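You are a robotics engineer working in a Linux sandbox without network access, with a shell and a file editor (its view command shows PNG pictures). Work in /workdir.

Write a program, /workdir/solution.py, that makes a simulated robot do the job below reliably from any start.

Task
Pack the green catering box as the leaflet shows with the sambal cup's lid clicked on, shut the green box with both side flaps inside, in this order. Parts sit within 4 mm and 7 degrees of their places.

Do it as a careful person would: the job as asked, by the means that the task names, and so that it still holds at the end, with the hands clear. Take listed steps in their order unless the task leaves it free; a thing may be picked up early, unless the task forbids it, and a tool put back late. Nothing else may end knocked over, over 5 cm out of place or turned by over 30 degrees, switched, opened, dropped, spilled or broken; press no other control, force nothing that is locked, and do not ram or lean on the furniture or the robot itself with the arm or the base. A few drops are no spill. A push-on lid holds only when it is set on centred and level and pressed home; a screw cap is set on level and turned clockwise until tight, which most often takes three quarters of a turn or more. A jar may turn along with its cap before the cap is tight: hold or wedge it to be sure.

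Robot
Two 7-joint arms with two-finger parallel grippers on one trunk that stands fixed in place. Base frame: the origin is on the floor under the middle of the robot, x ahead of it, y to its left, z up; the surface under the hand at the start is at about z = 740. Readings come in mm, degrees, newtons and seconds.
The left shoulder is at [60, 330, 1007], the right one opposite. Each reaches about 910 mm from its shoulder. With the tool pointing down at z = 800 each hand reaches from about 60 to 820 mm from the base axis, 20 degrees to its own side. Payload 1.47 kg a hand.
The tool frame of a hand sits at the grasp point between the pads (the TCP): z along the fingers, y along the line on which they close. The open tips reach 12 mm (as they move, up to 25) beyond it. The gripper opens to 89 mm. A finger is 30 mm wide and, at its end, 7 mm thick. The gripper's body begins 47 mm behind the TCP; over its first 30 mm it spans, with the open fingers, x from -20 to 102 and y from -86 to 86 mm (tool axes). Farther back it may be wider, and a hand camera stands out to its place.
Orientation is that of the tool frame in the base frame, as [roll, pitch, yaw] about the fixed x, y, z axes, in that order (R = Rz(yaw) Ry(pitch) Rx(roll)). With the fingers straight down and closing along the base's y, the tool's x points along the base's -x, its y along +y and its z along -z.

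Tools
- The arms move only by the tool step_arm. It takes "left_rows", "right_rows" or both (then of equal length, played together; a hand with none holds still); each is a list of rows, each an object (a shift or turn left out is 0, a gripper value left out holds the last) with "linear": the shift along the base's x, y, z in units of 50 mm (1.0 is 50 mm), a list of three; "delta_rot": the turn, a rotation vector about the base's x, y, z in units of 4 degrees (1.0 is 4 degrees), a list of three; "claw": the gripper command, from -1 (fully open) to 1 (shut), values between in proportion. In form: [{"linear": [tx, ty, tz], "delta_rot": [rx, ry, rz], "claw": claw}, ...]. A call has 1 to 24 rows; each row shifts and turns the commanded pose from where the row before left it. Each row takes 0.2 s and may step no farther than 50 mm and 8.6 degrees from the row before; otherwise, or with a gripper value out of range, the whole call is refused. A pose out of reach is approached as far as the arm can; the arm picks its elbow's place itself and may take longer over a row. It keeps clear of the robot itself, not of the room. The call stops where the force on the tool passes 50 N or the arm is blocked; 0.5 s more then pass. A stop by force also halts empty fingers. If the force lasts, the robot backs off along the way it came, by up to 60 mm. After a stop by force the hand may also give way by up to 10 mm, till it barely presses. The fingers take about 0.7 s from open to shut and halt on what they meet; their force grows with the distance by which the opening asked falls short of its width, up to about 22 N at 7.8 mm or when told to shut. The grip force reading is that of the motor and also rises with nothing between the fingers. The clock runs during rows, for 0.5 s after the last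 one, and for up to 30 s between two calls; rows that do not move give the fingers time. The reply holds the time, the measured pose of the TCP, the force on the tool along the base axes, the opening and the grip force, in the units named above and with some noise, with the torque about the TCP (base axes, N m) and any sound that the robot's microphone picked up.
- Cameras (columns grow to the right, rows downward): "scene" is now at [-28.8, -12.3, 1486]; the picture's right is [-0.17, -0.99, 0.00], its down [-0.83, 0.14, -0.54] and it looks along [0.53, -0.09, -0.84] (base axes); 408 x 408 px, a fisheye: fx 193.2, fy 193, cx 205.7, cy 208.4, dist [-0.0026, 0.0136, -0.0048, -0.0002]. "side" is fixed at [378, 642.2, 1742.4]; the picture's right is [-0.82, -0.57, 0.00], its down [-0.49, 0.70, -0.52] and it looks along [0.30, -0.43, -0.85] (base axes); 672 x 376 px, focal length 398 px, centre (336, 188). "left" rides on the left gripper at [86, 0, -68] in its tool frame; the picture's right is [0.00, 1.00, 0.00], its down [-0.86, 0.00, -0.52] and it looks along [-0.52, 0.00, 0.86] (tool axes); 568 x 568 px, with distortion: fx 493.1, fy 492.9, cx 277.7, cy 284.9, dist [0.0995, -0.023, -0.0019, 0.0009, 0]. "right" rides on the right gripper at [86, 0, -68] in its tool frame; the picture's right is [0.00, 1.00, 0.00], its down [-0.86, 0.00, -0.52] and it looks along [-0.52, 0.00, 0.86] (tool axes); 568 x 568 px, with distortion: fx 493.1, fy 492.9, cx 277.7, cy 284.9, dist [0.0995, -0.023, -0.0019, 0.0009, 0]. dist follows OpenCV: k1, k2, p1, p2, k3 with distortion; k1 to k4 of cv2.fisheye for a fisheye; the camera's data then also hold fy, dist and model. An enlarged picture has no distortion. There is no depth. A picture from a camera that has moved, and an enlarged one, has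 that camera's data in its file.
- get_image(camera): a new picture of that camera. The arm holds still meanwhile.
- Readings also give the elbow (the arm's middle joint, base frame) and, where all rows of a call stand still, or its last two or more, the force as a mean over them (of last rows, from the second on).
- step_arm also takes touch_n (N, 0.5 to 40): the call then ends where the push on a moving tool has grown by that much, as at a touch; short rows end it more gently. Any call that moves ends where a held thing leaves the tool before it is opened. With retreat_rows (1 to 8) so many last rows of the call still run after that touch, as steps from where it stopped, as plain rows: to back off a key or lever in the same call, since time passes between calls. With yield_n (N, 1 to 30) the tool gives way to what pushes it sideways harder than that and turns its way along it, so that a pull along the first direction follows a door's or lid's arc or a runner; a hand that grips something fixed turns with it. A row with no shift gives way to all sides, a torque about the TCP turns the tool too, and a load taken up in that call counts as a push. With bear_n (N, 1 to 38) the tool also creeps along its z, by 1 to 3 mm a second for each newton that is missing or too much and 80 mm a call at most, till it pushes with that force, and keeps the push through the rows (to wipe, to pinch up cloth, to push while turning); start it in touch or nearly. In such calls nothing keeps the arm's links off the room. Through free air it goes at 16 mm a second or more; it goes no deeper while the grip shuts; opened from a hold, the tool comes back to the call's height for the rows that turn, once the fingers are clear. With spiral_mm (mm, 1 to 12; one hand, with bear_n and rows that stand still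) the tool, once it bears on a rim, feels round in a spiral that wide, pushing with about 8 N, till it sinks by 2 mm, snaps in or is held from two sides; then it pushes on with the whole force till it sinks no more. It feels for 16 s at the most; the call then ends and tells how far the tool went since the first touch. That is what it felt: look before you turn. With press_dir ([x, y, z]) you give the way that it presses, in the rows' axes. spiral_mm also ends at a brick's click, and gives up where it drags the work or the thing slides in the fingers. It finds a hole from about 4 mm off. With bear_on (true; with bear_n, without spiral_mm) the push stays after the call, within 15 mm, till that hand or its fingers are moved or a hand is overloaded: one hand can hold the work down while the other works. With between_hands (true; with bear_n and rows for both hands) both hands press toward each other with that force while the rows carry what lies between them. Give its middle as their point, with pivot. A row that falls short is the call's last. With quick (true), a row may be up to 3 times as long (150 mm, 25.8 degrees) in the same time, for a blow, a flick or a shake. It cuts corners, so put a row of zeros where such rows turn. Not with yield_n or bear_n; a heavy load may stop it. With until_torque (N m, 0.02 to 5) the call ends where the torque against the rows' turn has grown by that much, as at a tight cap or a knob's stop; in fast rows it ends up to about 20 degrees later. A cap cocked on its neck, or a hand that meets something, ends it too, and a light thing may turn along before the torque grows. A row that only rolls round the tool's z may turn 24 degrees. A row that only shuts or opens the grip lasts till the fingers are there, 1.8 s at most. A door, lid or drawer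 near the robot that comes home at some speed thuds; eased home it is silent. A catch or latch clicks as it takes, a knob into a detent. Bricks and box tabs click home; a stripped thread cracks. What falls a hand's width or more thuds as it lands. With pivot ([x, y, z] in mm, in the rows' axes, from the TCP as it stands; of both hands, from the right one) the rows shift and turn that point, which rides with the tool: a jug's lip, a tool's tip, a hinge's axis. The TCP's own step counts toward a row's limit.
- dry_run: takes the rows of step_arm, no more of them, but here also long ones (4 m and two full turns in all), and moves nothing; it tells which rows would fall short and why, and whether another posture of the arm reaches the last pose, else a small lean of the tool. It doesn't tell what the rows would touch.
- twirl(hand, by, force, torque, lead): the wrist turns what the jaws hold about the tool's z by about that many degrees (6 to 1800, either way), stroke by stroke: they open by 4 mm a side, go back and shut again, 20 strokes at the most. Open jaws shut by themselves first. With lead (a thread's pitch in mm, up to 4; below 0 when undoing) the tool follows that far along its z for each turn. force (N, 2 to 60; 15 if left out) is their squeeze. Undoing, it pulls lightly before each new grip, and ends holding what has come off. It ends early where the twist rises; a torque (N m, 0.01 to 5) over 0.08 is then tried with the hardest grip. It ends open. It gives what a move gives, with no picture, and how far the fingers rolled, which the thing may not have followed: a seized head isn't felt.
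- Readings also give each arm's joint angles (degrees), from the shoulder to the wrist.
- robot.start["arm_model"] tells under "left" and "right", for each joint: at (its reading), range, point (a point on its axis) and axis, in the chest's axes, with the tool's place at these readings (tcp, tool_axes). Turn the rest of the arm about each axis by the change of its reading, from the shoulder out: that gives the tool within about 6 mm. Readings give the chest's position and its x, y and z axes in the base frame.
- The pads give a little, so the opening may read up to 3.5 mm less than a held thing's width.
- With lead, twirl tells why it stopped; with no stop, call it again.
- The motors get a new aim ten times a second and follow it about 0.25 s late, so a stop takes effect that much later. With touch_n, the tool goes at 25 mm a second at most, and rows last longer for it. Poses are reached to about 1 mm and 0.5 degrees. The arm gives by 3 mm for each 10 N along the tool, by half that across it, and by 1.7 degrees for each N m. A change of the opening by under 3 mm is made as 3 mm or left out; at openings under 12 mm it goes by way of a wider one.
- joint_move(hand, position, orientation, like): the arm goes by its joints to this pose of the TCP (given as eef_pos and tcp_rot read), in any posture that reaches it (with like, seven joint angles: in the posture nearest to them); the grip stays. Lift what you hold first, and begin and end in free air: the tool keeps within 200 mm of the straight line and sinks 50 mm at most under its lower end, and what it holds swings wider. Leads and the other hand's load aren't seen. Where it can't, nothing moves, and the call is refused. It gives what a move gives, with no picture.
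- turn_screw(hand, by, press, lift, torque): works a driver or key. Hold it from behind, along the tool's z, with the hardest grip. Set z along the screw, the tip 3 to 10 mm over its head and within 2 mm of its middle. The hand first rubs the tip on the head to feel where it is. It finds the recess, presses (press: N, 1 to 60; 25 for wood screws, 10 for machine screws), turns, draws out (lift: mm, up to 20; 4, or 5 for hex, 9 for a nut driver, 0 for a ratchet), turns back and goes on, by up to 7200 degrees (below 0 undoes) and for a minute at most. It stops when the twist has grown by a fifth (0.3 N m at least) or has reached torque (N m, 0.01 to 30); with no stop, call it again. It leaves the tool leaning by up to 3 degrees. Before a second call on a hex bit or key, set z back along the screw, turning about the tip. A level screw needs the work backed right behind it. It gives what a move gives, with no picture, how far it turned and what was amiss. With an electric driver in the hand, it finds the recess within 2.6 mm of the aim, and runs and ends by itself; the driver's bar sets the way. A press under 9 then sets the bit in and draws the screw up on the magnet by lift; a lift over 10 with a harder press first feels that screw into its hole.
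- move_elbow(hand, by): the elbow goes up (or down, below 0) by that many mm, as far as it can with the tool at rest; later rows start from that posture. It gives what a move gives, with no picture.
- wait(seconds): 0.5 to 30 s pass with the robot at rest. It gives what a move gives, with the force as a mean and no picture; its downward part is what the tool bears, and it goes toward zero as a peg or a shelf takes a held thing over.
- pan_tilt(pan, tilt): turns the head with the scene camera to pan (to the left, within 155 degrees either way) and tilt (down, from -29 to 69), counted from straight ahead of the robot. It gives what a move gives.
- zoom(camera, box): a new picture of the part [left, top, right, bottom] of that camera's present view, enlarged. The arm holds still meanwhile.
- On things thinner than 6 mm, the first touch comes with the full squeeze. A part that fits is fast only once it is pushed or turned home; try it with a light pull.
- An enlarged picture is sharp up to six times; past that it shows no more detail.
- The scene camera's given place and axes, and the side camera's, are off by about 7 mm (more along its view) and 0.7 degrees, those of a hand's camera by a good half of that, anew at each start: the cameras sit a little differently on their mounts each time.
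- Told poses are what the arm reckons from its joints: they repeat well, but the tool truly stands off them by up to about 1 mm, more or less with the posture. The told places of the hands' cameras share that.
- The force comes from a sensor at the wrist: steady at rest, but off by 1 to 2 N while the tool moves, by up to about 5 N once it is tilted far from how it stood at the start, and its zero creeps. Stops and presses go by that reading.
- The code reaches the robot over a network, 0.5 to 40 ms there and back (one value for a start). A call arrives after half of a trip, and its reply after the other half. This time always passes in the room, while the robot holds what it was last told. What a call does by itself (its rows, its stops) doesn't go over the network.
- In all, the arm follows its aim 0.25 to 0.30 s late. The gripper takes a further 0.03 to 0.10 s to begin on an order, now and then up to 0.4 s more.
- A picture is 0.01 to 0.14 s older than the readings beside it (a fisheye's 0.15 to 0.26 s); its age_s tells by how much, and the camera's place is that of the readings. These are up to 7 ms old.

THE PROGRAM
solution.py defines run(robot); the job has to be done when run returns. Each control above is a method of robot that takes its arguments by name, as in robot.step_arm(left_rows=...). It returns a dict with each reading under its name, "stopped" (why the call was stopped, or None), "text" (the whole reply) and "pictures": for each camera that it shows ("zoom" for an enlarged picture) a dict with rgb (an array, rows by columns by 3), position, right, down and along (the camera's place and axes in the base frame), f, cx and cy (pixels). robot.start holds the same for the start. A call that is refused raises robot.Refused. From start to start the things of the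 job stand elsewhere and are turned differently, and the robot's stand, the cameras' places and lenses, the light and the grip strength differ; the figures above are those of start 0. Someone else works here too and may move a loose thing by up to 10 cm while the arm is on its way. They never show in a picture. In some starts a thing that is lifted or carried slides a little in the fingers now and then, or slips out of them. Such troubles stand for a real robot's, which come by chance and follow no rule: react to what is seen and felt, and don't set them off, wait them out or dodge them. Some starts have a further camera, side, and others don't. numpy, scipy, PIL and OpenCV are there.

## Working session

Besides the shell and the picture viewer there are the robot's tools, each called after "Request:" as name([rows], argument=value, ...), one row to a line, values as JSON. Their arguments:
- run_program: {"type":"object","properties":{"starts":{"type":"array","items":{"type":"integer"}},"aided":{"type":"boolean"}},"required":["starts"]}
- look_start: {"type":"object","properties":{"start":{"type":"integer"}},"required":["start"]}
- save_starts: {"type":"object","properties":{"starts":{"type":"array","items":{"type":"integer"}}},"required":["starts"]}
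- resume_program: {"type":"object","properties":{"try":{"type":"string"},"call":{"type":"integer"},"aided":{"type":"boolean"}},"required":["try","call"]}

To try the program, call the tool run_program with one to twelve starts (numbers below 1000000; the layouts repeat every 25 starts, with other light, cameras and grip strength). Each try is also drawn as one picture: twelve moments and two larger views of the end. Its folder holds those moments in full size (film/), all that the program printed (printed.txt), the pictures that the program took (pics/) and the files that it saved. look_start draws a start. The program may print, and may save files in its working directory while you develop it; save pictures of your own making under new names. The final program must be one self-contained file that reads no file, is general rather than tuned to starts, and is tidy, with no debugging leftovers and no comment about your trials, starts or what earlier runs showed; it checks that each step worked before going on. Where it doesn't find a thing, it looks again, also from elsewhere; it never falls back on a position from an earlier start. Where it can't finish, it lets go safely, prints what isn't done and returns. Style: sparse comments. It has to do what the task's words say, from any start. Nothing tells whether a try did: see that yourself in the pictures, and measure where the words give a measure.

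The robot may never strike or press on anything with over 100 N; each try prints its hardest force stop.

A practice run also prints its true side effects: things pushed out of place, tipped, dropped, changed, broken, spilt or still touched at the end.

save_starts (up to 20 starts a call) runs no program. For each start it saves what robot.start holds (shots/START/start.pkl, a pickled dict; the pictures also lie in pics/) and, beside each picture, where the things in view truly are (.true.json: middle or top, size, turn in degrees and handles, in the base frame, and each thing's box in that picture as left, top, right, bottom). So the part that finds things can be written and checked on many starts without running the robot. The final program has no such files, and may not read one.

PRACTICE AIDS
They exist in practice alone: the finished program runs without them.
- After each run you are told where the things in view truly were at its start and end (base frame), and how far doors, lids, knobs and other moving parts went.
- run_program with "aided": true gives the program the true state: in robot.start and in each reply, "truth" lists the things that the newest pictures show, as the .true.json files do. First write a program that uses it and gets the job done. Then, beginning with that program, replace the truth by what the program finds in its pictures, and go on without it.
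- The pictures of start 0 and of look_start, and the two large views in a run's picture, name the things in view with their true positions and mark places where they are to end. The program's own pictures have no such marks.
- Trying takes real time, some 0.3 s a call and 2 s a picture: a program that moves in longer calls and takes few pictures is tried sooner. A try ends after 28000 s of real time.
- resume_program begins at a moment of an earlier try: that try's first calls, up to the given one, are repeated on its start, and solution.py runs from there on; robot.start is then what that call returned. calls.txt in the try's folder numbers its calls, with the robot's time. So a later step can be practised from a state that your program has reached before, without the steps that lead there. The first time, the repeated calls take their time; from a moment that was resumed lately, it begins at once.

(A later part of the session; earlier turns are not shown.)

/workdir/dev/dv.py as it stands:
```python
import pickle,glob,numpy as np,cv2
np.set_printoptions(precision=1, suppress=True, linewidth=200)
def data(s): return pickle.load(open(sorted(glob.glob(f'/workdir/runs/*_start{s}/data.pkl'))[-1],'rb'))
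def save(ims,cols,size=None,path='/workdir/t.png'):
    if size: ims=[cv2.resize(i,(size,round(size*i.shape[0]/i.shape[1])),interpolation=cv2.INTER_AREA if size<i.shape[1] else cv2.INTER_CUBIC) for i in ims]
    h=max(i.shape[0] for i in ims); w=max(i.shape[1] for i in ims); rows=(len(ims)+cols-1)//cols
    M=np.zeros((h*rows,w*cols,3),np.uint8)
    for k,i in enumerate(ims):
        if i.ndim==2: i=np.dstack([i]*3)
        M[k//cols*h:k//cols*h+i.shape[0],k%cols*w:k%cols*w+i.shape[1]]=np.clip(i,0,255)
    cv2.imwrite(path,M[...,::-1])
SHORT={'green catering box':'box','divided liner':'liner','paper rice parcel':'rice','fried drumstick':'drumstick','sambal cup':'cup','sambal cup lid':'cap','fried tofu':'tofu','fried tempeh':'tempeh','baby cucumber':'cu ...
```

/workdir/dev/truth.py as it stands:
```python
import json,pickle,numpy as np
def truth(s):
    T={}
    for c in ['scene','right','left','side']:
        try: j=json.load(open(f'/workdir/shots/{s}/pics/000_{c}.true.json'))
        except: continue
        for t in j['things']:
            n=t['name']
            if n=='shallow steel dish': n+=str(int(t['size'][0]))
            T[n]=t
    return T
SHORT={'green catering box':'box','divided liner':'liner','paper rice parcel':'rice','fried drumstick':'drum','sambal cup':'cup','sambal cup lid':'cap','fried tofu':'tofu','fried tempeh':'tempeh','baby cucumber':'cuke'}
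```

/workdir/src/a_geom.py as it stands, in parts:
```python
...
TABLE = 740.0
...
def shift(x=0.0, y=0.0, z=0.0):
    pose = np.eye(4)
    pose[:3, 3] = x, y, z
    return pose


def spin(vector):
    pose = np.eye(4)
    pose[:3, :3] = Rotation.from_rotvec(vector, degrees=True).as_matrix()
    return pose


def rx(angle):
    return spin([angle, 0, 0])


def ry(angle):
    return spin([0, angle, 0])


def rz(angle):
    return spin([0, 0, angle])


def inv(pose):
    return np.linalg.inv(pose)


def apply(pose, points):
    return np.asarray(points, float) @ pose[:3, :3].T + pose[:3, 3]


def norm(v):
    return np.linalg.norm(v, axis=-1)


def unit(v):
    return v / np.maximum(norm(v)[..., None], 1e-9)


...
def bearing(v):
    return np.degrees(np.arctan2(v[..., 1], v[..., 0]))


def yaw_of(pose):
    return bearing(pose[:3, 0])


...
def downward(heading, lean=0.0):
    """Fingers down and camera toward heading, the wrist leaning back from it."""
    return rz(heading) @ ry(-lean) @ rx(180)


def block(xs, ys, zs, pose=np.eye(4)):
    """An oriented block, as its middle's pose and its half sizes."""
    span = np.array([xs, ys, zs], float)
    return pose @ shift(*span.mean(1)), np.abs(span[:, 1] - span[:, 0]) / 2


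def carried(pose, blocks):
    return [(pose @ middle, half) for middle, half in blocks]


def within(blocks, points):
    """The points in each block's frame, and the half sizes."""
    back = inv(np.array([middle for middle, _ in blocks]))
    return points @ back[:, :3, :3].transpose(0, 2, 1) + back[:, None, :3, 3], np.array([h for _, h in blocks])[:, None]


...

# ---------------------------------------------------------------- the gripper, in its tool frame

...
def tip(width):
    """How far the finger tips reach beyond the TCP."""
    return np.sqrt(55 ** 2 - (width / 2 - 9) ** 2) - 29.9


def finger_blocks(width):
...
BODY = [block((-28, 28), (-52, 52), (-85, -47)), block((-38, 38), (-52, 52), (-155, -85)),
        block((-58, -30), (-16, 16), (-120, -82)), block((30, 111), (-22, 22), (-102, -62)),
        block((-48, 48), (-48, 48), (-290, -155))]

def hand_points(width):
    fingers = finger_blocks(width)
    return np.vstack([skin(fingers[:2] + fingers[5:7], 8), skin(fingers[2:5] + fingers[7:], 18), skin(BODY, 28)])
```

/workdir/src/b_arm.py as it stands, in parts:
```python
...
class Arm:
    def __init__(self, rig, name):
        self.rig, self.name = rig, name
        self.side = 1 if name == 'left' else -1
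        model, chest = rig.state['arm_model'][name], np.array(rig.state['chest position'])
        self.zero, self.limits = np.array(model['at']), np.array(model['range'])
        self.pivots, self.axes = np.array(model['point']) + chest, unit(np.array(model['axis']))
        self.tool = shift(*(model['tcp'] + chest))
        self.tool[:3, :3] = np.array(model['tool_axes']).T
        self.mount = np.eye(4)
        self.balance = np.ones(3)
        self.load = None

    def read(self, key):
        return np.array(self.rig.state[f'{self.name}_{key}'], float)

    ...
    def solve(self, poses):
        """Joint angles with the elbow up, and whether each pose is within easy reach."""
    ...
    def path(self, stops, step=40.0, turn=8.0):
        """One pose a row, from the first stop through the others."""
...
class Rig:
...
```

View /workdir/t.png

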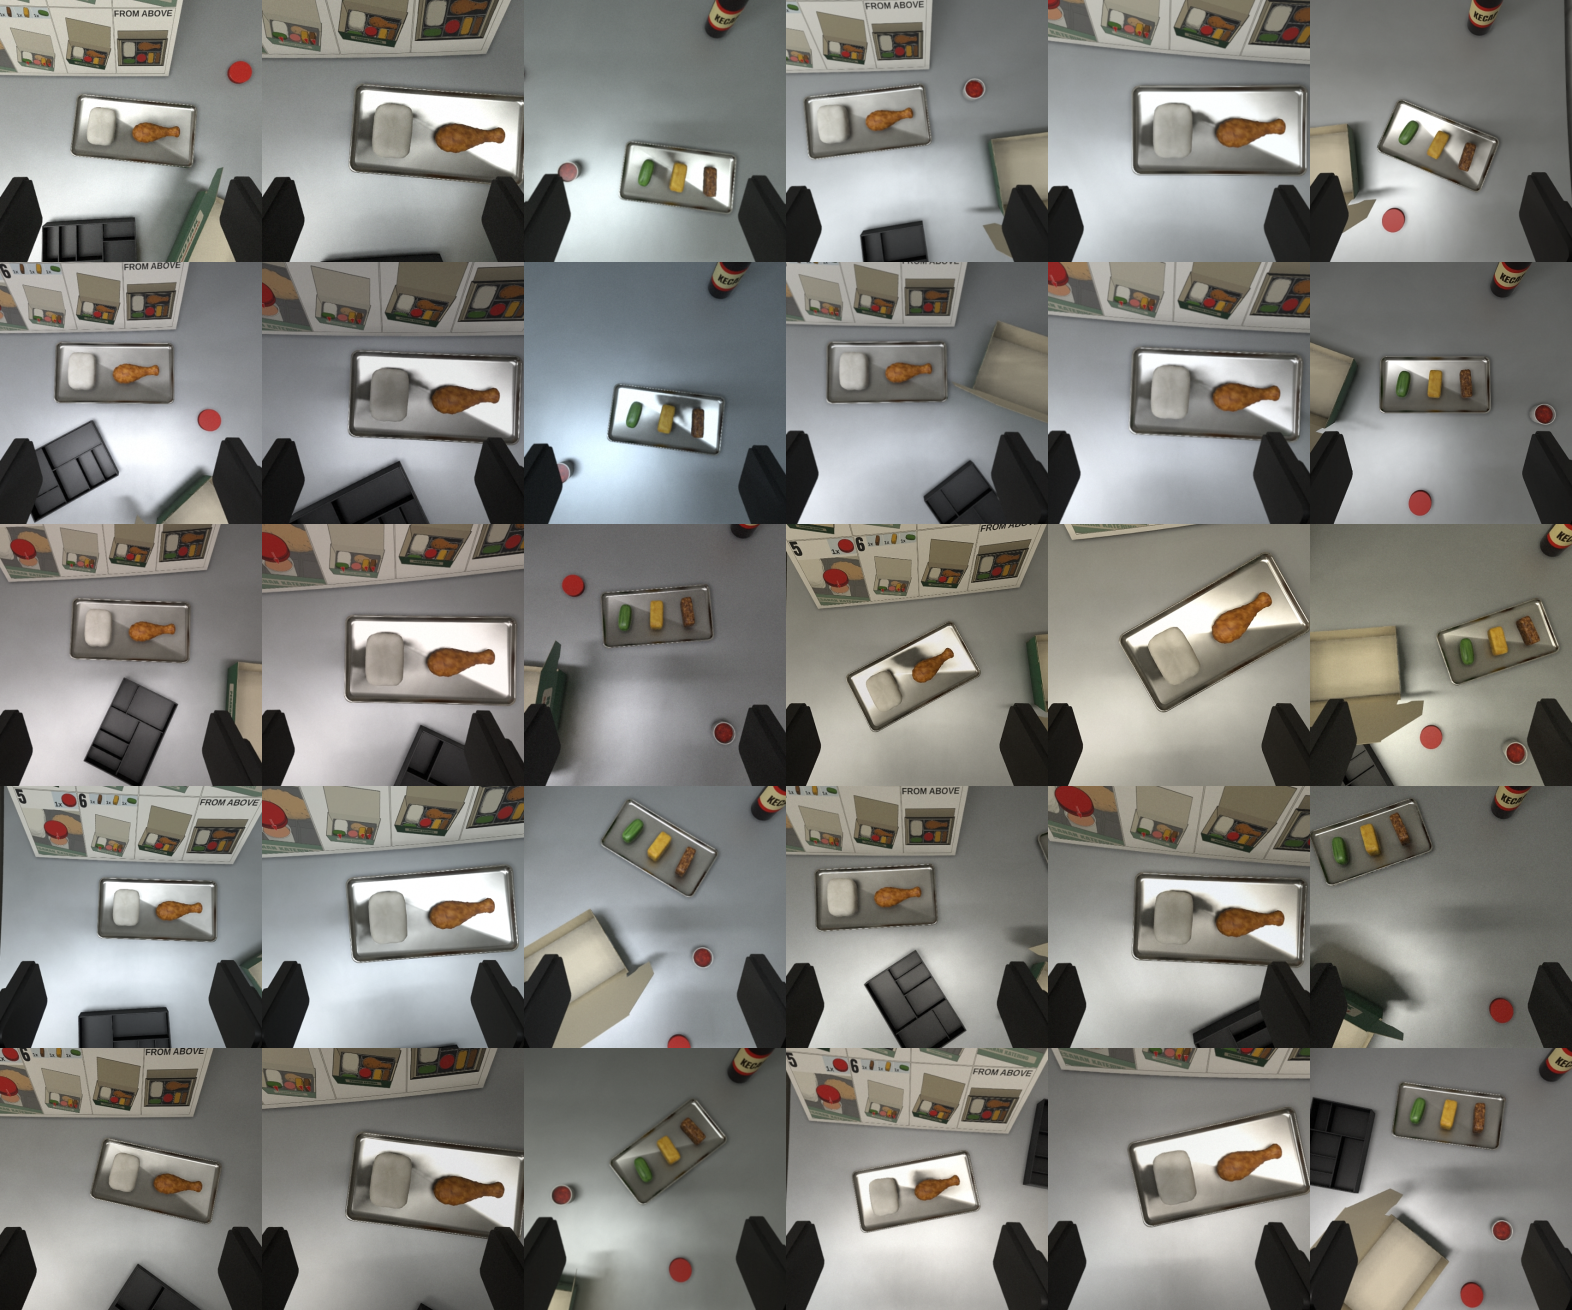

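```bash
cd /workdir && python3 - <<'E'
s=open('src/a_geom.py').read()
i=s.index('def within('); j=s.index('# ---------------------------------------------------------------- the gripper')
s=s[:i]+'''def stacked(blocks):
    return np.array([middle for middle, _ in blocks]), np.array([half for _, half in blocks])


def clearance(some, others, beyond=80.0):
    """The least gap between two sets of blocks, by separating axes; below zero where they overlap."""
    if not some or not others:
        return beyond
    (a, half_a), (b, half_b) = stacked(some), stacked(others)
    apart = a[:, None, :3, 3] - b[:, :3, 3]
    outside = np.maximum(np.abs(np.einsum('nmi,mij->nmj', apart, b[:, :3, :3])) - half_b, 0)
    i, j = np.nonzero(norm(outside) - norm(half_a)[:, None] < beyond)
    if not len(i):
        return beyond
    a, b = a[i, :3, :3].transpose(0, 2, 1), b[j, :3, :3].transpose(0, 2, 1)
    axes = np.concatenate([a, b, np.cross(a[:, :, None], b[:, None]).reshape(-1, 9, 3)], 1)
    spans = np.concatenate([a * half_a[i, :, None], b * half_b[j, :, None], apart[i, j, None]], 1)
    reach = np.abs(unit(axes) @ spans.transpose(0, 2, 1))
    gap = np.where(norm(axes) > 1e-3, reach[..., 6] - reach[..., :6].sum(-1), -1e3)
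    return min(beyond, gap.max(1).min())


def hidden(blocks, points, eye):
    """Which points are covered by the blocks, seen from eye."""
    if not blocks:
        return np.zeros(len(points), bool)
    middles, half = stacked(blocks)
    local = (np.vstack([eye, points]) - middles[:, None, :3, 3]) @ middles[:, :3, :3]
    start, half = local[:, :1], half[:, None]
    ray = local[:, 1:] - start + 1e-9
    a, b = (-half - start) / ray, (half - start) / ray
    enter, leave = np.minimum(a, b).max(-1), np.maximum(a, b).min(-1)
    return ((enter < leave) & (leave > 0) & (enter < 1 - 3 / norm(points - eye))).any(0)


'''+s[j:]
i=s.index('def hand_points')
s=s[:i].rstrip()+'''


def hand_blocks(width):
    return finger_blocks(width) + BODY
'''
open('src/a_geom.py','w').write(s)
E
cat > src/c_things.py <<'E'


# ---------------------------------------------------------------- the things, each with its origin in the middle of its base

RIM = (106, 69.5, 57)
FOOT = (95, 62.5)
LID = (102.5, 140)
LID_AT_REST = 105.0
FLAP = [(0, 22.5), (18, 20), (26, 12), (47.5, 15), (47.5, 73), (0, 136)]
DIVIDERS = [((-24.3, -58), (-24.3, 58)), ((-24.3, 8.2), (86, 8.2)), ((-86, -23.6), (-24.3, -23.6)),
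            ((25.8, -58), (25.8, 8.2)), ((58.7, -58), (58.7, 8.2))]
DIVIDER_TOP = 18.0
SIZE = {'liner': (176, 120, 26), 'rice': (54, 75, 40), 'drumstick': (98, 42, 32), 'cup': (40, 40, 30),
        'cap': (45, 45, 10), 'tofu': (27, 56, 29), 'tempeh': (21, 57, 32), 'cucumber': (55, 26, 25)}
PLACE = {'liner': ('box', (0, 0, 1)), 'rice': ('liner', (-55.8, 17.7, 3)), 'drumstick': ('liner', (30.9, 33.5, 3)),
         'cup': ('liner', (0.4, -24.5, 3)), 'cap': ('cup', (0, 0, 23)), 'tofu': ('liner', (42.4, -25, 3)),
         'tempeh': ('liner', (72.8, -25, 3)), 'cucumber': ('liner', (-55.6, -40.8, 3))}
ROUND = ('cup', 'cap')
FOODS = ('rice', 'drumstick', 'tofu', 'tempeh', 'cucumber')


def lid_frame(angle):
    """In the box's frame; the lid runs along -y from its hinge, and is shut at 0."""
    return shift(0, *RIM[1:]) @ rx(-angle)


def flap_frame(side, angle, fold):
    return lid_frame(angle) @ shift(side * LID[0]) @ ry(side * fold)


def box_blocks(angle, folds):
    parts = [block((-FOOT[0], FOOT[0]), (-FOOT[1], FOOT[1]), (0, 1)),
             block((-LID[0], LID[0]), (-LID[1], 0), (-0.5, 0.5), lid_frame(angle))]
    for side, fold in zip((-1, 1), folds):
        flap = flap_frame(side, angle, fold)
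        parts += [block((-1, 0), (-66, 66), (0, 58), rz(90 - 90 * side) @ shift(FOOT[0]) @ ry(10.9)),
                  block((-1, 0), (-101, 101), (0, 57.4), rz(90 * side) @ shift(FOOT[1]) @ ry(7)),
                  block((0, side * 47.5), (-78, -13), (-0.5, 0.5), flap),
                  block((0, side * 24), (-115, -78), (-0.5, 0.5), flap)]
    return parts


def solid(name):
    x, y, z = np.array(SIZE[name]) / (2, 2, 1)
    if name == 'liner':
        corners = [(-x + 1, -y + 1), (x - 1, -y + 1), (x - 1, y - 1), (-x + 1, y - 1)]
        walls = [(a, b, z) for a, b in zip(corners, corners[1:] + corners[:1])] + [(*d, DIVIDER_TOP) for d in DIVIDERS]
        return [block((-x, x), (-y, y), (0, 3))] + [
            block((min(a[0], b[0]) - 1, max(a[0], b[0]) + 1), (min(a[1], b[1]) - 1, max(a[1], b[1]) + 1), (0, top))
            for a, b, top in walls]
    if name in ROUND:
        return [block((-0.96 * x, 0.96 * x), (-0.4 * x, 0.4 * x), (0, z), rz(a)) for a in (0, 45, 90, 135)]
    if name == 'drumstick':
        return [block((-x + 3, 2), (-y + 2, y - 2), (0, z - 3)), block((2, x), (-11, 11), (3, z - 6))]
    return [block((-x + 1, x - 1), (-y + 1, y - 1), (0, z - 2))]


class Scene:
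    """Where the things are believed to be."""

    def __init__(self):
        self.at, self.packed = {}, []
        self.lid, self.folds = LID_AT_REST, [0.0, 0.0]

    def shape(self, name):
        return box_blocks(self.lid, self.folds) if name == 'box' else solid(name)

    def blocks(self, *without):
        return [b for name, pose in self.at.items() if name not in without for b in carried(pose, self.shape(name))]

    def obstacles(self, *without):
        room = [block((0, 1200), (-900, 900), (TABLE - 50, TABLE)), block((-200, 150), (-200, 200), (0, 1600))]
        return self.blocks(*without) + room

    def dishes(self, *without):
        """The room that a dish may take up round each food that is still out."""
        return [block((-75, 75), (-75, 75), (-4, 8), self.at[name]) for name in FOODS
                if name in self.at and name not in self.packed and name not in without]

    def target(self, name):
        parent, spot = PLACE[name]
        turn = rz(yaw_of(self.at['box' if parent == 'box' else 'liner']))
        return shift(*self.at[parent][:3, 3]) @ turn @ shift(*spot)


# ---------------------------------------------------------------- how each thing is held

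def pinch(point, heading, lean, width, depth=0.0, roll=0.0):
    """The tool's pose when the pads' lowest corner reaches depth past point."""
    corner = np.interp(abs(lean), [0, 20], [15.5, 5])
    ahead = np.sign(lean) * (15.5 * np.cos(np.radians(lean)) - corner)
    above = 15.5 * abs(np.sin(np.radians(lean))) - depth
    return shift(*point) @ rz(heading) @ rx(roll) @ shift(ahead, 0, above) @ downward(0, lean) @ shift(z=-tip(width))


#                   width  approach  squeeze  release  drop
GRIP = {'box':       (1,     24,       0,      14,     0.0),
        'liner':     (2,     18,       0,      12,     0.5),
        'rice':      (52,    72,       48.5,   57,     8.0),
        'drumstick': (39,    60,       36,     45,     4.0),
        'cup':       (40,    60,       38,     45,     0.5),
        'cap':       (45,    65,       43,     50,     0.0),
        'tofu':      (22,    44,       20,     29,     9.0),
        'tempeh':    (20,    40,       17,     24,     10.0),
        'cucumber':  (25,    44,       22,     28,     20.0)}
LEANS = (0, 12, 20, 26, 32, -12, -20)


def grasps(name):
    """Ways to hold a thing, in its frame, each with how much it is disliked."""
    width = GRIP[name][0]
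    if name == 'box':
        ways = [((s * 101.5, -10, 35), h, 0, -11 * s * np.sign(h)) for s in (1, -1) for h in (-90, 90)]
        ways += [((x, -66.5, 35), h, 0, 7 if h == 0 else -7) for x in (0, -40, 40) for h in (0, 180)]
    elif name == 'liner':
        ways = [((0, 8.2, 7), h, 0, 0) for h in (0, 180)] + [((-24.3, -8, 7), h, 0, 0) for h in (90, -90)][:0]
        ways += [((-24.3, 28, 7), h, 0, 0) for h in (90, -90)]
    elif name == 'drumstick':
        ways = [((-22, 0, 16), h, 6, r if h == 0 else -r) for h in (0, 180) for r in (22, 28)]
    else:
        height = {'rice': 17, 'cup': 15, 'cap': 1.5, 'tofu': 15.5, 'tempeh': 19, 'cucumber': 9.5}[name]
        ways = [((0, 0, height), h, 0, 0) for h in ((90, -90) if SIZE[name][0] < SIZE[name][1] else (0, 180))]
    return [(abs(lean) + 12 * (lean < 0) + k, pinch(point, heading, lean, width, depth, roll))
            for k, (point, heading, depth, roll) in enumerate(ways) for lean in LEANS]
E
cat > dev/plan_test.py <<'E'
import sys,time; sys.path.insert(0,'/workdir/dev')
from truth import truth
from dv import SHORT
import pickle
exec(''.join(open(f'/workdir/src/{n}.py').read() for n in ('a_geom','b_arm','c_things')))
np.set_printoptions(precision=1, suppress=True, linewidth=200)
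sc=Scene(); sc.at['box']=shift(440,0,TABLE)@rz(-90)
for n in ('liner','drumstick','rice','cup','cap','tofu','tempeh','cucumber'):
    T=sc.target(n); w,ap,sq,rel,drop=GRIP[n]; out=[]
    for c,G in grasps(n):
        P=shift(z=drop)@T@G
        cl=clearance(carried(P,hand_blocks(rel)),sc.obstacles())
        x=G[:3,0]; z=G[:3,2]
        out.append(f"{round(bearing(G[:3,1])+90)%360}/{np.degrees(np.arcsin(x[2])):.0f}:{cl:.1f}")
    print(n,' '.join(out)); sc.at[n]=T
b=sc.at['box']; sc.at={'box':b}
print([round(clearance(carried(b@G,hand_blocks(1)[2:5]+hand_blocks(1)[7:]),sc.obstacles()),1) for c,G in grasps('box')])
print([ (G[:3,2].round(2)) for c,G in grasps('box')][::7])
t=time.time()
for i in range(100): clearance(carried(P,hand_blocks(rel)),sc.obstacles())
print(time.time()-t)
E
python3 dev/plan_test.py
```

```text
liner 0/0:7.0 0/12:7.0 0/20:7.0 0/26:6.7 0/32:6.0 0/-12:7.0 0/-20:6.5 180/0:7.0 180/12:7.0 180/20:7.0 180/26:6.7 180/32:6.0 180/-12:7.0 180/-20:6.5 90/0:-31.8 90/12:-37.5 90/20:-22.1 90/26:-6.8 90/32:7.1 90/-12:-11.3 90/-20:-18.1 270/0:-1.4 270/12:-12.2 270/20:-18.1 270/26:-34.1 270/32:-42.3 270/-12:7.0 270/-20:7.0
drumstick 0/0:-4.6 0/11:-4.6 0/18:-4.6 0/24:-4.6 0/29:-4.6 0/-11:-4.6 0/-18:-4.6 0/0:-5.2 0/11:-5.2 0/18:-5.2 0/23:-5.2 0/28:-5.2 0/-11:-5.2 0/-18:-5.2 180/0:-4.6 180/11:-4.6 180/18:-4.6 180/24:-4.6 180/29:-4.6 180/-11:-4.6 180/-18:-4.6 180/0:-5.2 180/11:-5.2 180/18:-5.2 180/23:-5.2 180/28:-5.2 180/-11:-5.2 180/-18:-5.2
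rice 90/0:-43.1 90/12:-23.2 90/20:-8.1 90/26:2.8 90/32:2.7 90/-12:-26.4 90/-20:-16.7 270/0:2.9 270/12:-3.6 270/20:-14.9 270/26:-18.5 270/32:-35.9 270/-12:2.9 270/-20:2.8
cup 0/0:2.5 0/12:2.5 0/20:2.5 0/26:2.5 0/32:2.5 0/-12:2.5 0/-20:2.5 180/0:2.5 180/12:2.5 180/20:2.5 180/26:2.5 180/32:2.5 180/-12:2.5 180/-20:2.5
cap 0/0:2.2 0/12:2.2 0/20:2.2 0/26:2.1 0/32:2.1 0/-12:2.2 0/-20:2.2 180/0:2.2 180/12:2.2 180/20:2.2 180/26:2.1 180/32:2.1 180/-12:2.2 180/-20:2.2
tofu 90/0:-1.3 90/12:-0.6 90/20:-0.6 90/26:-0.6 90/32:-0.6 90/-12:-16.3 90/-20:-27.6 270/0:-0.6 270/12:-0.6 270/20:-0.6 270/26:-0.6 270/32:-13.1 270/-12:-0.6 270/-20:-0.6
tempeh 90/0:-0.1 90/12:2.1 90/20:2.1 90/26:2.1 90/32:2.1 90/-12:-15.1 90/-20:-26.5 270/0:2.1 270/12:2.1 270/20:2.1 270/26:2.1 270/32:-10.7 270/-12:2.1 270/-20:2.1
cucumber 0/0:-1.9 0/12:-1.8 0/20:-1.7 0/26:-1.7 0/32:-1.7 0/-12:-1.8 0/-20:-1.7 180/0:-1.9 180/12:-1.8 180/20:-1.7 180/26:-1.7 180/32:-1.7 180/-12:-1.8 180/-20:-1.7
[np.float64(18.9), np.float64(19.0), np.float64(9.5), np.float64(-7.7), np.float64(-22.8), np.float64(19.0), np.float64(18.1), np.float64(-15.7), np.float64(4.4), np.float64(18.1), np.float64(16.9), np.float64(15.2), np.float64(-30.5), np.float64(-41.7), np.float64(18.9), np.float64(19.0), np.float64(9.5), np.float64(-7.7), np.float64(-22.8), np.float64(19.0), np.float64(18.1), np.float64(-15.7), np.float64(4.4), np.float64(18.1), np.float64(16.9), np.float64(15.2), np.float64(-30.5), np.float64(-41.7), np.float64(17.8), np.float64(17.9), np.float64(17.0), np.float64(15.8), np.float64(14.1), np.float64(17.9), np.float64(17.0), np.float64(17.8), np.float64(17.9), np.float64(17.0), np.float64(15.8), np.float64(14.1), np.float64(17.9), np.float64(17.0), np.float64(17.8), np.float64(17.9), np.float64(17.0), np.float64(15.8), np.float64(14.1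), np.float64(17.9), np.float64(17.0), np.float64(17.8), np.float64(17.9), np.float64(17.0), np.float64(15.8), np.float64(14.1), np.float64(17.9), np.float64(17.0), np.float64(17.8), np.float64(17.9), np.float64(17.0), np.float64(15.8), np.float64(14.1), np.float64(17.9), np.float64(17.0), np.float64(17.8), np.float64(17.9), np.float64(17.0), np.float64(15.8), np.float64(14.1), np.float64(17.9), np.float64(17.0)]
[array([ 0.2,  0. , -1. ]), array([ 0.2, -0. , -1. ]), array([-0.2, -0. , -1. ]), array([-0.2,  0. , -1. ]), array([ 0. ,  0.1, -1. ]), array([ 0. ,  0.1, -1. ]), array([ 0. ,  0.1, -1. ]), array([ 0. ,  0.1, -1. ]), array([ 0. ,  0.1, -1. ]), array([ 0. ,  0.1, -1. ])]
0.058707475662231445
```

```bash
cd /workdir && sed -i 's/h, 0, -11 \* s \* np.sign(h))/h, 0, 11 * s * np.sign(h))/' src/c_things.py && cat > src/d_sight.py <<'E'


# ---------------------------------------------------------------- pictures

def camera_pose(picture):
    pose = shift(*picture['position'])
    pose[:3, :3] = np.array([picture['right'], picture['down'], picture['along']]).T
    return pose


class View:
    def __init__(self, arm, picture):
        self.arm, self.width, self.picture = arm, arm.width, picture
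        self.raw = cv2.GaussianBlur(np.asarray(picture['rgb'], np.float32), (0, 0), 0.7)
        self.tool = camera_pose(picture) @ inv(arm.told_mount)

    @property
    def camera(self):
        return self.tool @ self.arm.mount

    def project(self, points, camera=None):
        local = apply(inv(self.camera if camera is None else camera), points)
        depth = np.maximum(local[..., 2], 1)
        x, y = np.clip(local[..., 0] / depth, -1.2, 1.2), np.clip(local[..., 1] / depth, -1.2, 1.2)
        p = self.picture
        k1, k2, p1, p2, k3 = p.get('dist', np.zeros(5))
        r = x * x + y * y
        gain = 1 + r * (k1 + r * (k2 + r * k3))
        return np.stack([p['cx'] + p['f'] * (x * gain + 2 * p1 * x * y + p2 * (r + 2 * x * x)),
                         p['cy'] + p.get('fy', p['f']) * (y * gain + 2 * p2 * x * y + p1 * (r + 2 * y * y))], -1)
E
cat > dev/env.py <<'E'
import sys,time; sys.path.insert(0,'/workdir/dev')
from dv import *
import os
exec(''.join(open(f'/workdir/src/{n}').read() for n in sorted(os.listdir('/workdir/src')) if n.endswith('.py')))
np.set_printoptions(precision=1, suppress=True, linewidth=200)
STARTS=(0,1,2,4,5,8,10,14,15,17,18)
class FakeRobot:
    def __init__(s,start): s.start=start
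def setup(k):
    d=data(k); rig=Rig(FakeRobot(d['start'])); views={}
    for s in d['shots']:
        arm=getattr(rig,s['hand']); rig.state[arm.name+'_grip_width']=s['width']
        views[SHORT.get(s['tag'],s['tag']),s['hand'][0]]=View(arm,s['pic'])
    T={SHORT[n]:shift(*t['centre'][:2],t['foot_top_z'][0])@rz(t['yaw']) for n,t in d['truth'].items() if n in SHORT}
    return rig,views,T
E
python3 - <<'E'
s=open('/workdir/src/b_arm.py').read()
s=s.replace("        self.mount = np.eye(4)\n","        self.mount = self.told_mount = inv(self.pose) @ camera_pose(rig.state['pictures'][name])\n")
open('/workdir/src/b_arm.py','w').write(s)
E
python3 - <<'E'
exec(open('/workdir/dev/env.py').read())
ims=[]
for k,key in ((4,('survey0','r')),(10,('survey0','l'))):
    rig,V,T=setup(k); v=V[key]
    im=(np.asarray(v.picture['rgb'])/255.)**0.5*255; im=cv2.resize(im.astype(np.uint8),None,fx=3,fy=3,interpolation=cv2.INTER_CUBIC)
    for M,h in finger_blocks(v.width)[:2]+finger_blocks(v.width)[5:7]:
        c=np.array(list(itertools.product((-1,1),repeat=3))); uv=v.project(apply(v.tool@M,c*h))*3+1
        for i in range(8):
            for j in range(i):
                if abs(c[i]-c[j]).sum()==2: cv2.line(im,tuple(uv[i].astype(int).tolist()),tuple(uv[j].astype(int).tolist()),(255,0,0),1)
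    ims+=[im[1000:,:480],im[1000:,-480:]]
save(ims,4,390)
# colour statistics
for n in ('rice','drumstick','tofu','tempeh','cucumber','cap','cup','liner','box'):
    A=[]
    for k in STARTS:
        rig,V,T=setup(k)
        for h in 'lr':
            med=np.median(np.concatenate([np.log(v.raw[:350:4,::4].reshape(-1,3)+4)-np.log(v.raw[:350:4,::4,1].reshape(-1,1)+4) for key,v in V.items() if key[1]==h and key[0].startswith('sur')]),0)
            lum=np.median(np.concatenate([v.raw[:350:4,::4,1].ravel() for key,v in V.items() if key[1]==h and key[0].startswith('sur')]))
            if n=='rice': print(k,h,(med*100).round(),lum,end=' | ')
            for key,v in V.items():
                if key[1]!=h: continue
                S=np.array(SIZE.get(n,(190,120,1)))
                P=apply(T[n],np.c_[np.random.uniform(-.22,.22,(30,2)),np.full(30,.8)]*S-[20*(n=='drumstick'),0,0])
                uv=v.project(P); sc=Scene(); sc.at=T
                ok=(uv>5).all(1)&(uv<[562,350]).all(1)&~hidden(sc.blocks(n) if n!='box' else carried(T[n],box_blocks(105,[0,0]))[1:],P,v.camera[:3,3])
                c=v.raw[uv[ok,1].astype(int),uv[ok,0].astype(int)]; l=np.log(c+4)-med
                A.append(np.c_[l[:,0]-l[:,1],l[:,1]-l[:,2],l[:,1]-np.log(lum)])
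    A=np.vstack(A); print('\n',n,len(A),*[np.percentile(A[:,i]*100,[2,10,50,90,98]).round() for i in range(3)],end='')
E
```

```text
0 l [-2.  0. -2.] 139.45206 | 0 r [-5.  0. -2.] 123.561035 | 1 l [-3.  0. -0.] 143.19705 | 1 r [-1.  0. -3.] 120.24699 | 2 l [-1.  0.  2.] 143.20074 | 2 r [-10.   0.   6.] 128.62796 | 4 l [-4.  0.  7.] 130.19208 | 4 r [-3.  0.  3.] 140.67513 | 5 l [-2.  0.  1.] 113.94467 | 5 r [-1.  0. -2.] 104.289795 | 8 l [ 3.  0. -1.] 129.95706 | 8 r [1. 0. 0.] 105.73378 | 10 l [ 2.  0. -9.] 122.067535 | 10 r [  1.   0. -11.] 125.42536 | 14 l [-4.  0.  1.] 160.55675 | 14 r [-3.  0.  1.] 135.34491 | 15 l [ 0.  0. -5.] 128.55927 | 15 r [-0.  0. -6.] 111.52455 | 17 l [ 1.  0. -4.] 125.448555 | 17 r [-2.  0. -5.] 102.947624 | 18 l [ 1.  0. -3.] 144.5802 | 18 r [ 1.  0. -2.] 120.386375 | 
 rice 989 [2. 2. 3. 4. 4.] [3. 4. 5. 6. 7.] [-24.   3.  28.  43.  52.]
 drumstick 1286 [35. 39. 45. 50. 52.] [37. 50. 68. 84. 90.] [-88. -74. -43. -10.   4.]
 tofu 832 [21. 23. 24. 27. 29.] [ 67.  76.  87.  96. 102.] [-11.  -4.  13.  23.  31.]
 tempeh 772 [31. 34. 39. 43. 45.] [24. 32. 42. 51. 57.] [-105.  -89.  -59.  -38.  -22.]
 cucumber 1093 [-36. -34. -30. -20. -14.] [25. 38. 67. 74. 77.] [-36. -18.  -5.  13.  26.]
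 cap 1266 [ 64.  82. 114. 130. 134.] [ 1.  2.  8. 14. 17.] [-122. -111.  -86.  -43.  -13.]
 cup 1260 [ 48.  75. 109. 120. 126.] [ 1.  5. 17. 25. 32.] [-145. -131. -109.  -61.  -27.]
 liner 905 [-3. -1.  1.  2.  4.] [-4. -3. -1.  1.  3.] [-251. -151.  -78.  -36.  -25.]
 box 1891 [5. 5. 6. 7. 8.] [10. 11. 12. 14. 15.] [-4.  6. 26. 41. 49.]
```

View /workdir/t.png

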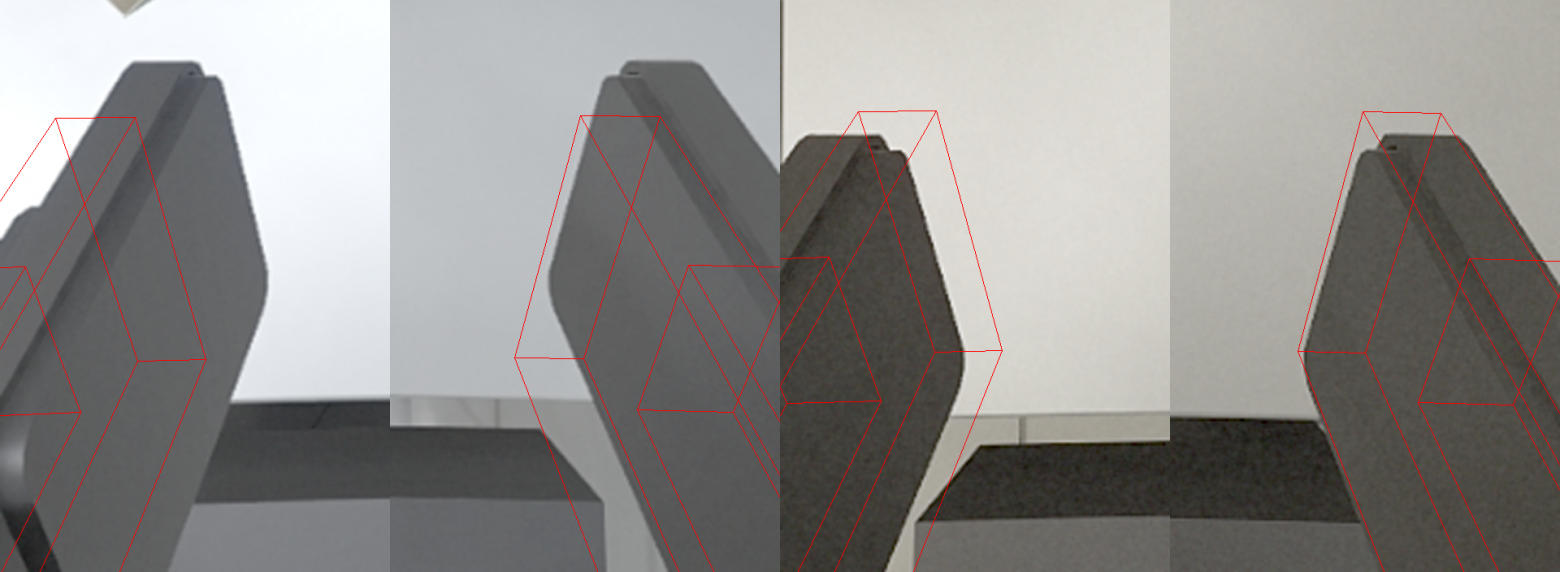

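```bash
cd /workdir && cat > src/d_sight.py <<'E'


# ---------------------------------------------------------------- what the things look like

# Ranges of log(red/green), log(green/blue) and log(green), all counted from the table's grey.
RED = [(0.5, 2.0), (-0.1, 0.35), (-2.2, 0.3)]
DARK = [(-0.3, 0.3), (-0.3, 0.3), (-5, -0.75)]
TONES = {'fingers': [DARK], 'liner': [DARK], 'cap': [RED], 'paste': [RED],
         'box': [[(0.035, 0.17), (0.085, 0.32), (-1.3, 0.7)], [(-0.9, -0.15), (0.05, 0.5), (-2.2, 0.1)]],
         'cup': [[(-0.03, 0.25), (-0.03, 0.09), (-0.5, 0.8)]],
         'rice': [[(0.015, 0.07), (0.03, 0.10), (-0.7, 0.65)]],
         'drumstick': [[(0.33, 0.6), (0.42, 1.0), (-1.6, 0.2)]],
         'tofu': [[(0.17, 0.31), (0.6, 1.2), (-1.2, 0.5)]],
         'tempeh': [[(0.27, 0.5), (0.2, 0.58), (-1.9, -0.1)]],
         'cucumber': [[(-0.5, -0.14), (0.3, 0.95), (-1.6, 0.4)]]}


def corners(xs, ys, zs):
    return np.array(list(itertools.product(xs, ys, zs)), float)


def ring(radius, height, count=40):
    angle = np.linspace(0, 2 * np.pi, count, endpoint=False)
    return np.c_[radius * np.cos(angle), radius * np.sin(angle), np.full(count, height)]


def pillow(half, powers, middle):
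    """A superellipsoid."""
    grid = np.stack(np.meshgrid(*[np.linspace(-1, 1, 9)] * 3), -1).reshape(-1, 3)
    rays = grid[np.abs(grid).max(1) == 1]
    lo, hi = np.zeros(len(rays)), np.ones(len(rays))
    for _ in range(20):
        scale = (lo + hi) / 2
        inside = (np.abs(rays * scale[:, None]) ** np.asarray(powers)).sum(1) < 1
        lo, hi = np.where(inside, scale, lo), np.where(inside, hi, scale)
    return rays * lo[:, None] * half + middle


def drumstick(sections):
    rings = [ring(1, 0, 20)[:, [2, 0, 1]] * (0, wide, high) + (x, y, z) for x, y, z, wide, high in sections]
    return [np.vstack(rings[a:b + 1]) for a, b in ((0, 5), (5, 6), (6, 7), (7, 8), (8, 11))]


SECTIONS = [(-49, 0, 16, 3, 3), (-46, 0, 16, 10, 8), (-40, 0, 16, 16, 12), (-31, 0, 16, 20, 15), (-20, 0, 16, 21, 16),
            (-5, 0, 16, 18, 14), (10, 0, 16, 12, 11), (22, 0, 16, 9, 8), (32, 0, 16, 8, 8), (40, 0, 16, 10, 9),
            (46, 0, 16, 9, 8), (49, 0, 16, 3, 3)]
FORMS = {'liner': [corners((-88, 88), (-60, 60), (0, 26))],
         'rice': [pillow((27, 37.5, 20), (4, 4, 4), (0, 0, 20))],
         'tofu': [pillow((13.5, 28, 14.5), (7, 9, 7), (0, 0, 14.5))],
         'tempeh': [pillow((10.5, 28.5, 16), (7, 9, 7), (0, 0, 16))],
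         'cucumber': [pillow((27.5, 13, 12.5), (3, 2, 2), (0, 0, 12.5))],
         'drumstick': drumstick(SECTIONS),
         'cup': [np.vstack([ring(20, 30), ring(18, 0)])],
         'cap': [np.vstack([ring(22.5, 0), ring(22.5, 10)])]}


def box_form(angle, folds):
    parts = [np.vstack([corners((-RIM[0], RIM[0]), (-RIM[1], RIM[1]), RIM[2:]),
                        corners((-FOOT[0], FOOT[0]), (-FOOT[1], FOOT[1]), (0,))]),
             apply(lid_frame(angle), corners((-LID[0], LID[0]), (-LID[1], 0), (0,)))]
    for side, fold in zip((-1, 1), folds):
        flap = apply(flap_frame(side, angle, fold), [(side * u, -s, 0) for u, s in FLAP])
        parts += [flap[[0, 1, 4, 5]], flap[1:5]]
    return parts


PADS = [15.5, 6.5, 0.0, 14.5, 0.0, 0.8]


def pad_form(width, pads=PADS):
    plate, outer, end, pad, inner, short = pads
    y, z = width / 2, tip(width)
    return [part for s in (1, -1) for part in (
        corners((-plate, plate), (s * (y + 1.7), s * (y + outer)), (z - 45, z + end)),
        corners((-pad, pad), (s * (y + inner), s * (y + 2)), (z - 45, z - short)))]


# ---------------------------------------------------------------- pictures

def camera_pose(picture):
    pose = shift(*picture['position'])
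    pose[:3, :3] = np.array([picture['right'], picture['down'], picture['along']]).T
    return pose


def likeness(tone, rgb):
    """How well colours, white balanced, agree with a tone."""
    r, g, b = np.moveaxis(np.log(np.maximum(rgb, 0) + 0.03), -1, 0)
    found = np.stack([r - g, g - b, g], -1)
    best = 0
    for lo, hi in np.transpose(TONES[tone], (0, 2, 1)):
        miss = np.maximum(np.maximum(lo - found, found - hi), 0) / np.minimum(0.2 * (hi - lo), (0.15, 0.15, 0.2))
        best = np.maximum(best, np.exp(-(miss ** 2).sum(-1)))
    return best


def contrast(a, b):
    """The relative difference between colours, with more weight on hue than on brightness."""
    mix = np.array([[0.33, 2, 0], [0.34, -2, 2], [0.33, 0, -2]], np.float32)
    return norm((a - b) @ mix) / (0.3 + (a + b).mean(-1) / 2)


class View:
    def __init__(self, arm, picture):
        self.arm, self.width, self.picture = arm, arm.width, picture
        self.raw = cv2.GaussianBlur(np.asarray(picture['rgb'], np.float32), (0, 0), 0.8)
        self.tool = camera_pose(picture) @ inv(arm.told_mount)

    @property
    def camera(self):
        return self.tool @ self.arm.mount

    def project(self, points, camera=None):
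        local = apply(inv(self.camera if camera is None else camera), points)
        x, y = np.moveaxis(np.clip(local[..., :2] / np.maximum(local[..., 2:], 1), -1.2, 1.2), -1, 0)
        p = self.picture
        k1, k2, p1, p2, k3 = p.get('dist', np.zeros(5))
        r = x * x + y * y
        gain = 1 + r * (k1 + r * (k2 + r * k3))
        return np.stack([p['cx'] + p['f'] * (x * gain + 2 * p1 * x * y + p2 * (r + 2 * x * x)),
                         p['cy'] + p.get('fy', p['f']) * (y * gain + 2 * p2 * x * y + p1 * (r + 2 * y * y))], -1)

    def framed(self, pixels, border=4):
        return ((pixels > border) & (pixels < np.array(self.raw.shape[1::-1]) - 1 - border)).all(-1)

    def colour(self, pixels):
        flat = pixels.reshape(len(pixels), -1, 2).astype(np.float32)
        found = cv2.remap(self.raw, flat, None, cv2.INTER_LINEAR, borderMode=cv2.BORDER_REPLICATE)
        return found.reshape(*pixels.shape[:-1], 3) / self.arm.grey

    def fingers(self):
        return [(middle, half + 1.5) for middle, half in carried(self.tool, finger_blocks(self.width))]

    def outline(self, parts, spacing, camera=None):
        """Spots on the silhouette of convex parts: weights on two of their points each, and outward normals."""
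        local = apply(inv(self.camera if camera is None else camera), np.vstack(parts))
        flat = self.picture['f'] * local[:, :2] / np.maximum(local[:, 2:], 15)
        spots, fences = [], []
        for first, part in zip(np.cumsum([0] + [len(p) for p in parts]), parts):
            a = first + cv2.convexHull(flat[first:first + len(part)].astype(np.float32), returnPoints=False).ravel()
            b = np.roll(a, -1)
            length = norm(flat[b] - flat[a]) + 1e-9
            normal = unit(flat[b] - flat[a])[:, ::-1] * (1, -1)
            along = np.arange(spacing / 2, length.sum(), spacing)
            edge = np.searchsorted(np.cumsum(length), along)
            share = 1 - (np.cumsum(length)[edge] - along) / length[edge]
            spots.append(np.c_[a[edge], b[edge], share, normal[edge]])
            fences.append((normal, (normal * flat[a]).sum(1)))
        spots = np.vstack(spots)
        a, b, share, normal = spots[:, 0].astype(int), spots[:, 1].astype(int), spots[:, 2:3], spots[:, 3:]
        beyond = flat[a] + share * (flat[b] - flat[a]) + 1.5 * normal
        free = np.all([(beyond @ n.T > offset).any(1) for n, offset in fences], 0)
        depth = np.maximum(local[:, 2:], 15)
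        share = share * depth[a] / (share * depth[a] + (1 - share) * depth[b])
        return a[free], b[free], share[free], normal[free]

    def edges(self, tone, pixels, normals, reach):
        """How far out along each normal the thing's edge lies, and how sure that is."""
        steps = np.arange(-reach - 3, reach + 3.5)
        line = pixels[:, None] + steps[:, None] * normals[:, None]
        aside = 1.2 * normals[:, None, ::-1] * (1, -1)
        rgb = sum(self.colour(line + k * aside) for k in (-1, 0, 1)) / 3
        slope, like = contrast(rgb[:, 2:], rgb[:, :-2]), likeness(tone, rgb)
        here, before, after = slope[:, 2:-2], slope[:, 1:-3], slope[:, 3:-1]
        sure = here / (here + 0.06) * (0.12 + like[:, :-6] * (1 - 0.75 * like[:, 6:]))
        sure *= (here >= before) & (here > after)
        row, best = np.arange(len(pixels)), (sure * np.exp(-0.7 * (steps[3:-3] / reach) ** 2)).argmax(1)
        here, before, after = here[row, best], before[row, best], after[row, best]
        return steps[3 + best] + np.clip((after - before) / (4 * here - 2 * before - 2 * after + 1e-9), -1, 1), sure[row, best]


def adjust(terms, start, spread, reaches):
    """Finds the values for which outlines lie on the pictures' edges.

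    Each term is (view, tone, covering blocks, model), where model(values) gives the camera's pose and the parts.
    Returns the values, how well the outlines agree with the edges (0 to 1), and how many spots were in sight."""
    values, spread = np.array(start, float), np.array(spread, float)
    for reach in reaches:
        pull = np.diag(1 / spread ** 2)
        slopes, misses, weights = [np.zeros((0, len(values)))], [[]], [[]]
        for view, tone, cover, model in terms:
            camera, parts = model(values)
            a, b, share, normals = view.outline(parts, 5, camera)

            def spots(form):
                points = np.vstack(form)
                return points[a] + share * (points[b] - points[a])

            pixels = view.project(spots(parts), camera)
            seen = view.framed(pixels) & ~hidden(cover, spots(parts), camera[:3, 3])
            if not seen.any():
                continue
            a, b, share, normals, pixels = a[seen], b[seen], share[seen], normals[seen], pixels[seen]
            nudged = [model(values + 0.02 * step) for step in np.eye(len(values))]
            slopes.append(np.array([((view.project(spots(p), c) - pixels) * normals).sum(1) / 0.02 for c, p in nudged]).T)
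            miss, sure = view.edges(tone, pixels, normals, reach)
            misses.append(miss)
            weights.append(sure)
        slope, miss, sure = np.vstack(slopes), np.concatenate(misses), np.concatenate(weights)
        step = np.zeros(len(values))
        for scale in np.geomspace(reach, max(1.0, reach / 5), 6):
            weight = 0.3 * sure / (1 + ((miss - slope @ step) / scale) ** 2) ** 2 / max(1.0, reach / 5) ** 2
            step = np.linalg.solve((slope.T * weight) @ slope + pull, slope.T @ (weight * miss) - pull @ (values - start))
        values += step
    agreement = np.minimum(sure / 0.5, 1) * np.exp(-((miss - slope @ step) / 2.5) ** 2)
    return values, agreement.sum() / max(len(miss), 1), len(miss)


def nudged(pose, values):
    """A pose shifted along and turned about its own axes."""
    return pose @ shift(*values[:3]) @ spin(values[3:6])
E
sed -i 's/            nudged = \[model/            varied = [model/; s/for c, p in nudged\]/for c, p in varied]/' src/d_sight.py
sed -i 's/        self.balance = np.ones(3)/        self.grey = np.full(3, 128, np.float32)/' src/b_arm.py
cat >> dev/env.py <<'E'
def balance(rig,V):
    for a in rig.arms:
        px=np.concatenate([v.raw[:350:4,::4].reshape(-1,3) for key,v in V.items() if v.arm is a and key[0].startswith('sur')])+1
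        a.grey=(np.median(px/px[:,1:2],0)*np.median(px[:,1])).astype(np.float32)
def draw(v,parts,im=None,z=1,col=(255,0,255),cover=()):
    if im is None: im=cv2.resize(((np.asarray(v.picture['rgb'])/255.)**0.8*255).astype(np.uint8),None,fx=z,fy=z,interpolation=cv2.INTER_CUBIC)
    a,b,s,n=v.outline(parts,4 if z==1 else 2); P=np.vstack(parts); P=P[a]+s*(P[b]-P[a]); uv=v.project(P)[~hidden(list(cover),P,v.camera[:3,3])]
    for u in ((uv+0.5)*z-0.5).round().astype(int):
        if 0<=u[0]<im.shape[1] and 0<=u[1]<im.shape[0]: im[u[1]:u[1]+1+(z>2),u[0]:u[0]+1+(z>2)]=col
    return im
def crop(v,P,half,im,z):
    u=(v.project(P)*z).astype(int); h=half*z; im=np.pad(im,((h,h),(h,h),(0,0))); u=np.clip(u,0,568*z-1); return im[u[1]:u[1]+2*h,u[0]:u[0]+2*h]
E
cat > dev/cal1.py <<'E'
exec(open('/workdir/dev/env.py').read())
ims=[]; out={}
for k in STARTS:
    rig,V,T=setup(k); balance(rig,V); t0=time.time()
    for a in rig.arms:
        vs=[v for key,v in V.items() if v.arm is a and key[0].startswith('sur')]
        terms=[(v,'fingers',carried(v.tool,[finger_blocks(v.width)[i] for i in (1,6)]),lambda x,v=v:(nudged(v.tool@a.told_mount,x),[apply(v.tool,p) for p in pad_form(v.width)])) for v in vs]
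        x,q,n=adjust(terms,np.zeros(6),[3,3,3,.3,.3,.3],[45,30,15,6,3,3]); a.mount=nudged(a.told_mount,x)
        print(k,a.name,x[:3],x[3:].round(2).tolist(),round(q,2),n)
    if k in (4,10):
        v=V['survey0','r' if k==4 else 'l']; im=draw(v,[apply(v.tool,p) for p in pad_form(v.width)],z=3); ims+=[im[1000:,:480],im[1000:,-480:]]
save(ims,4,390)
E
python3 dev/cal1.py
```

```text
0 left [-0.5  0.4  2.5] [0.01, 0.06, 0.25] 0.68 321
0 right [-1.9  1.9 -4.8] [-0.11, 0.06, -0.42] 0.78 360
1 left [ 0.5 -2.6  4.4] [-0.03, 0.24, 0.43] 0.64 291
1 right [ 3.6  2.7 -3.3] [-0.06, 0.15, 0.31] 0.72 351
2 left [ 0.1  0.1 -2.3] [-0.01, 0.03, 0.39] 0.68 348
2 right [ 2.1 -1.4 -0. ] [-0.03, -0.0, -0.2] 0.71 309
4 left [ 2.  -4.8 -6.3] [0.09, -0.04, 0.16] 0.69 345
4 right [-4.1  5.  -5.2] [-0.15, -0.2, -0.13] 0.72 381
5 left [3.1 3.8 0.3] [-0.04, 0.39, -0.06] 0.67 354
5 right [ 1.1  3.4 -4.3] [-0.13, 0.09, -0.06] 0.69 366
8 left [ 4.9 -4.  -2.4] [0.1, 0.29, 0.01] 0.62 330
8 right [ 0.3 -0.3  1.5] [0.11, 0.04, 0.04] 0.73 309
10 left [0.8 0.4 3.8] [-0.05, 0.34, 0.3] 0.67 309
10 right [-0.8  1.1 -3.6] [-0.07, -0.11, -0.04] 0.73 348
14 left [  0.    0.5 -12. ] [-0.09, 0.23, 0.48] 0.64 381
14 right [-0.8  2.9 -6.5] [-0.17, 0.03, 0.09] 0.76 384
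15 left [ 1.3  0.1 -0.5] [0.02, 0.21, 0.57] 0.69 336
15 right [1.3 1.9 3.1] [-0.11, 0.12, 0.2] 0.69 312
17 left [-0.2  0.6  5.2] [0.08, 0.03, 0.2] 0.68 303
17 right [ 0.8  3.2 -4.1] [-0.2, 0.24, 0.22] 0.77 363
18 left [ 2.4  1.5 -2.5] [-0.11, 0.12, -0.18] 0.71 357
18 right [-1.5  0.9 -7.9] [-0.16, 0.08, 0.05] 0.72 378
```

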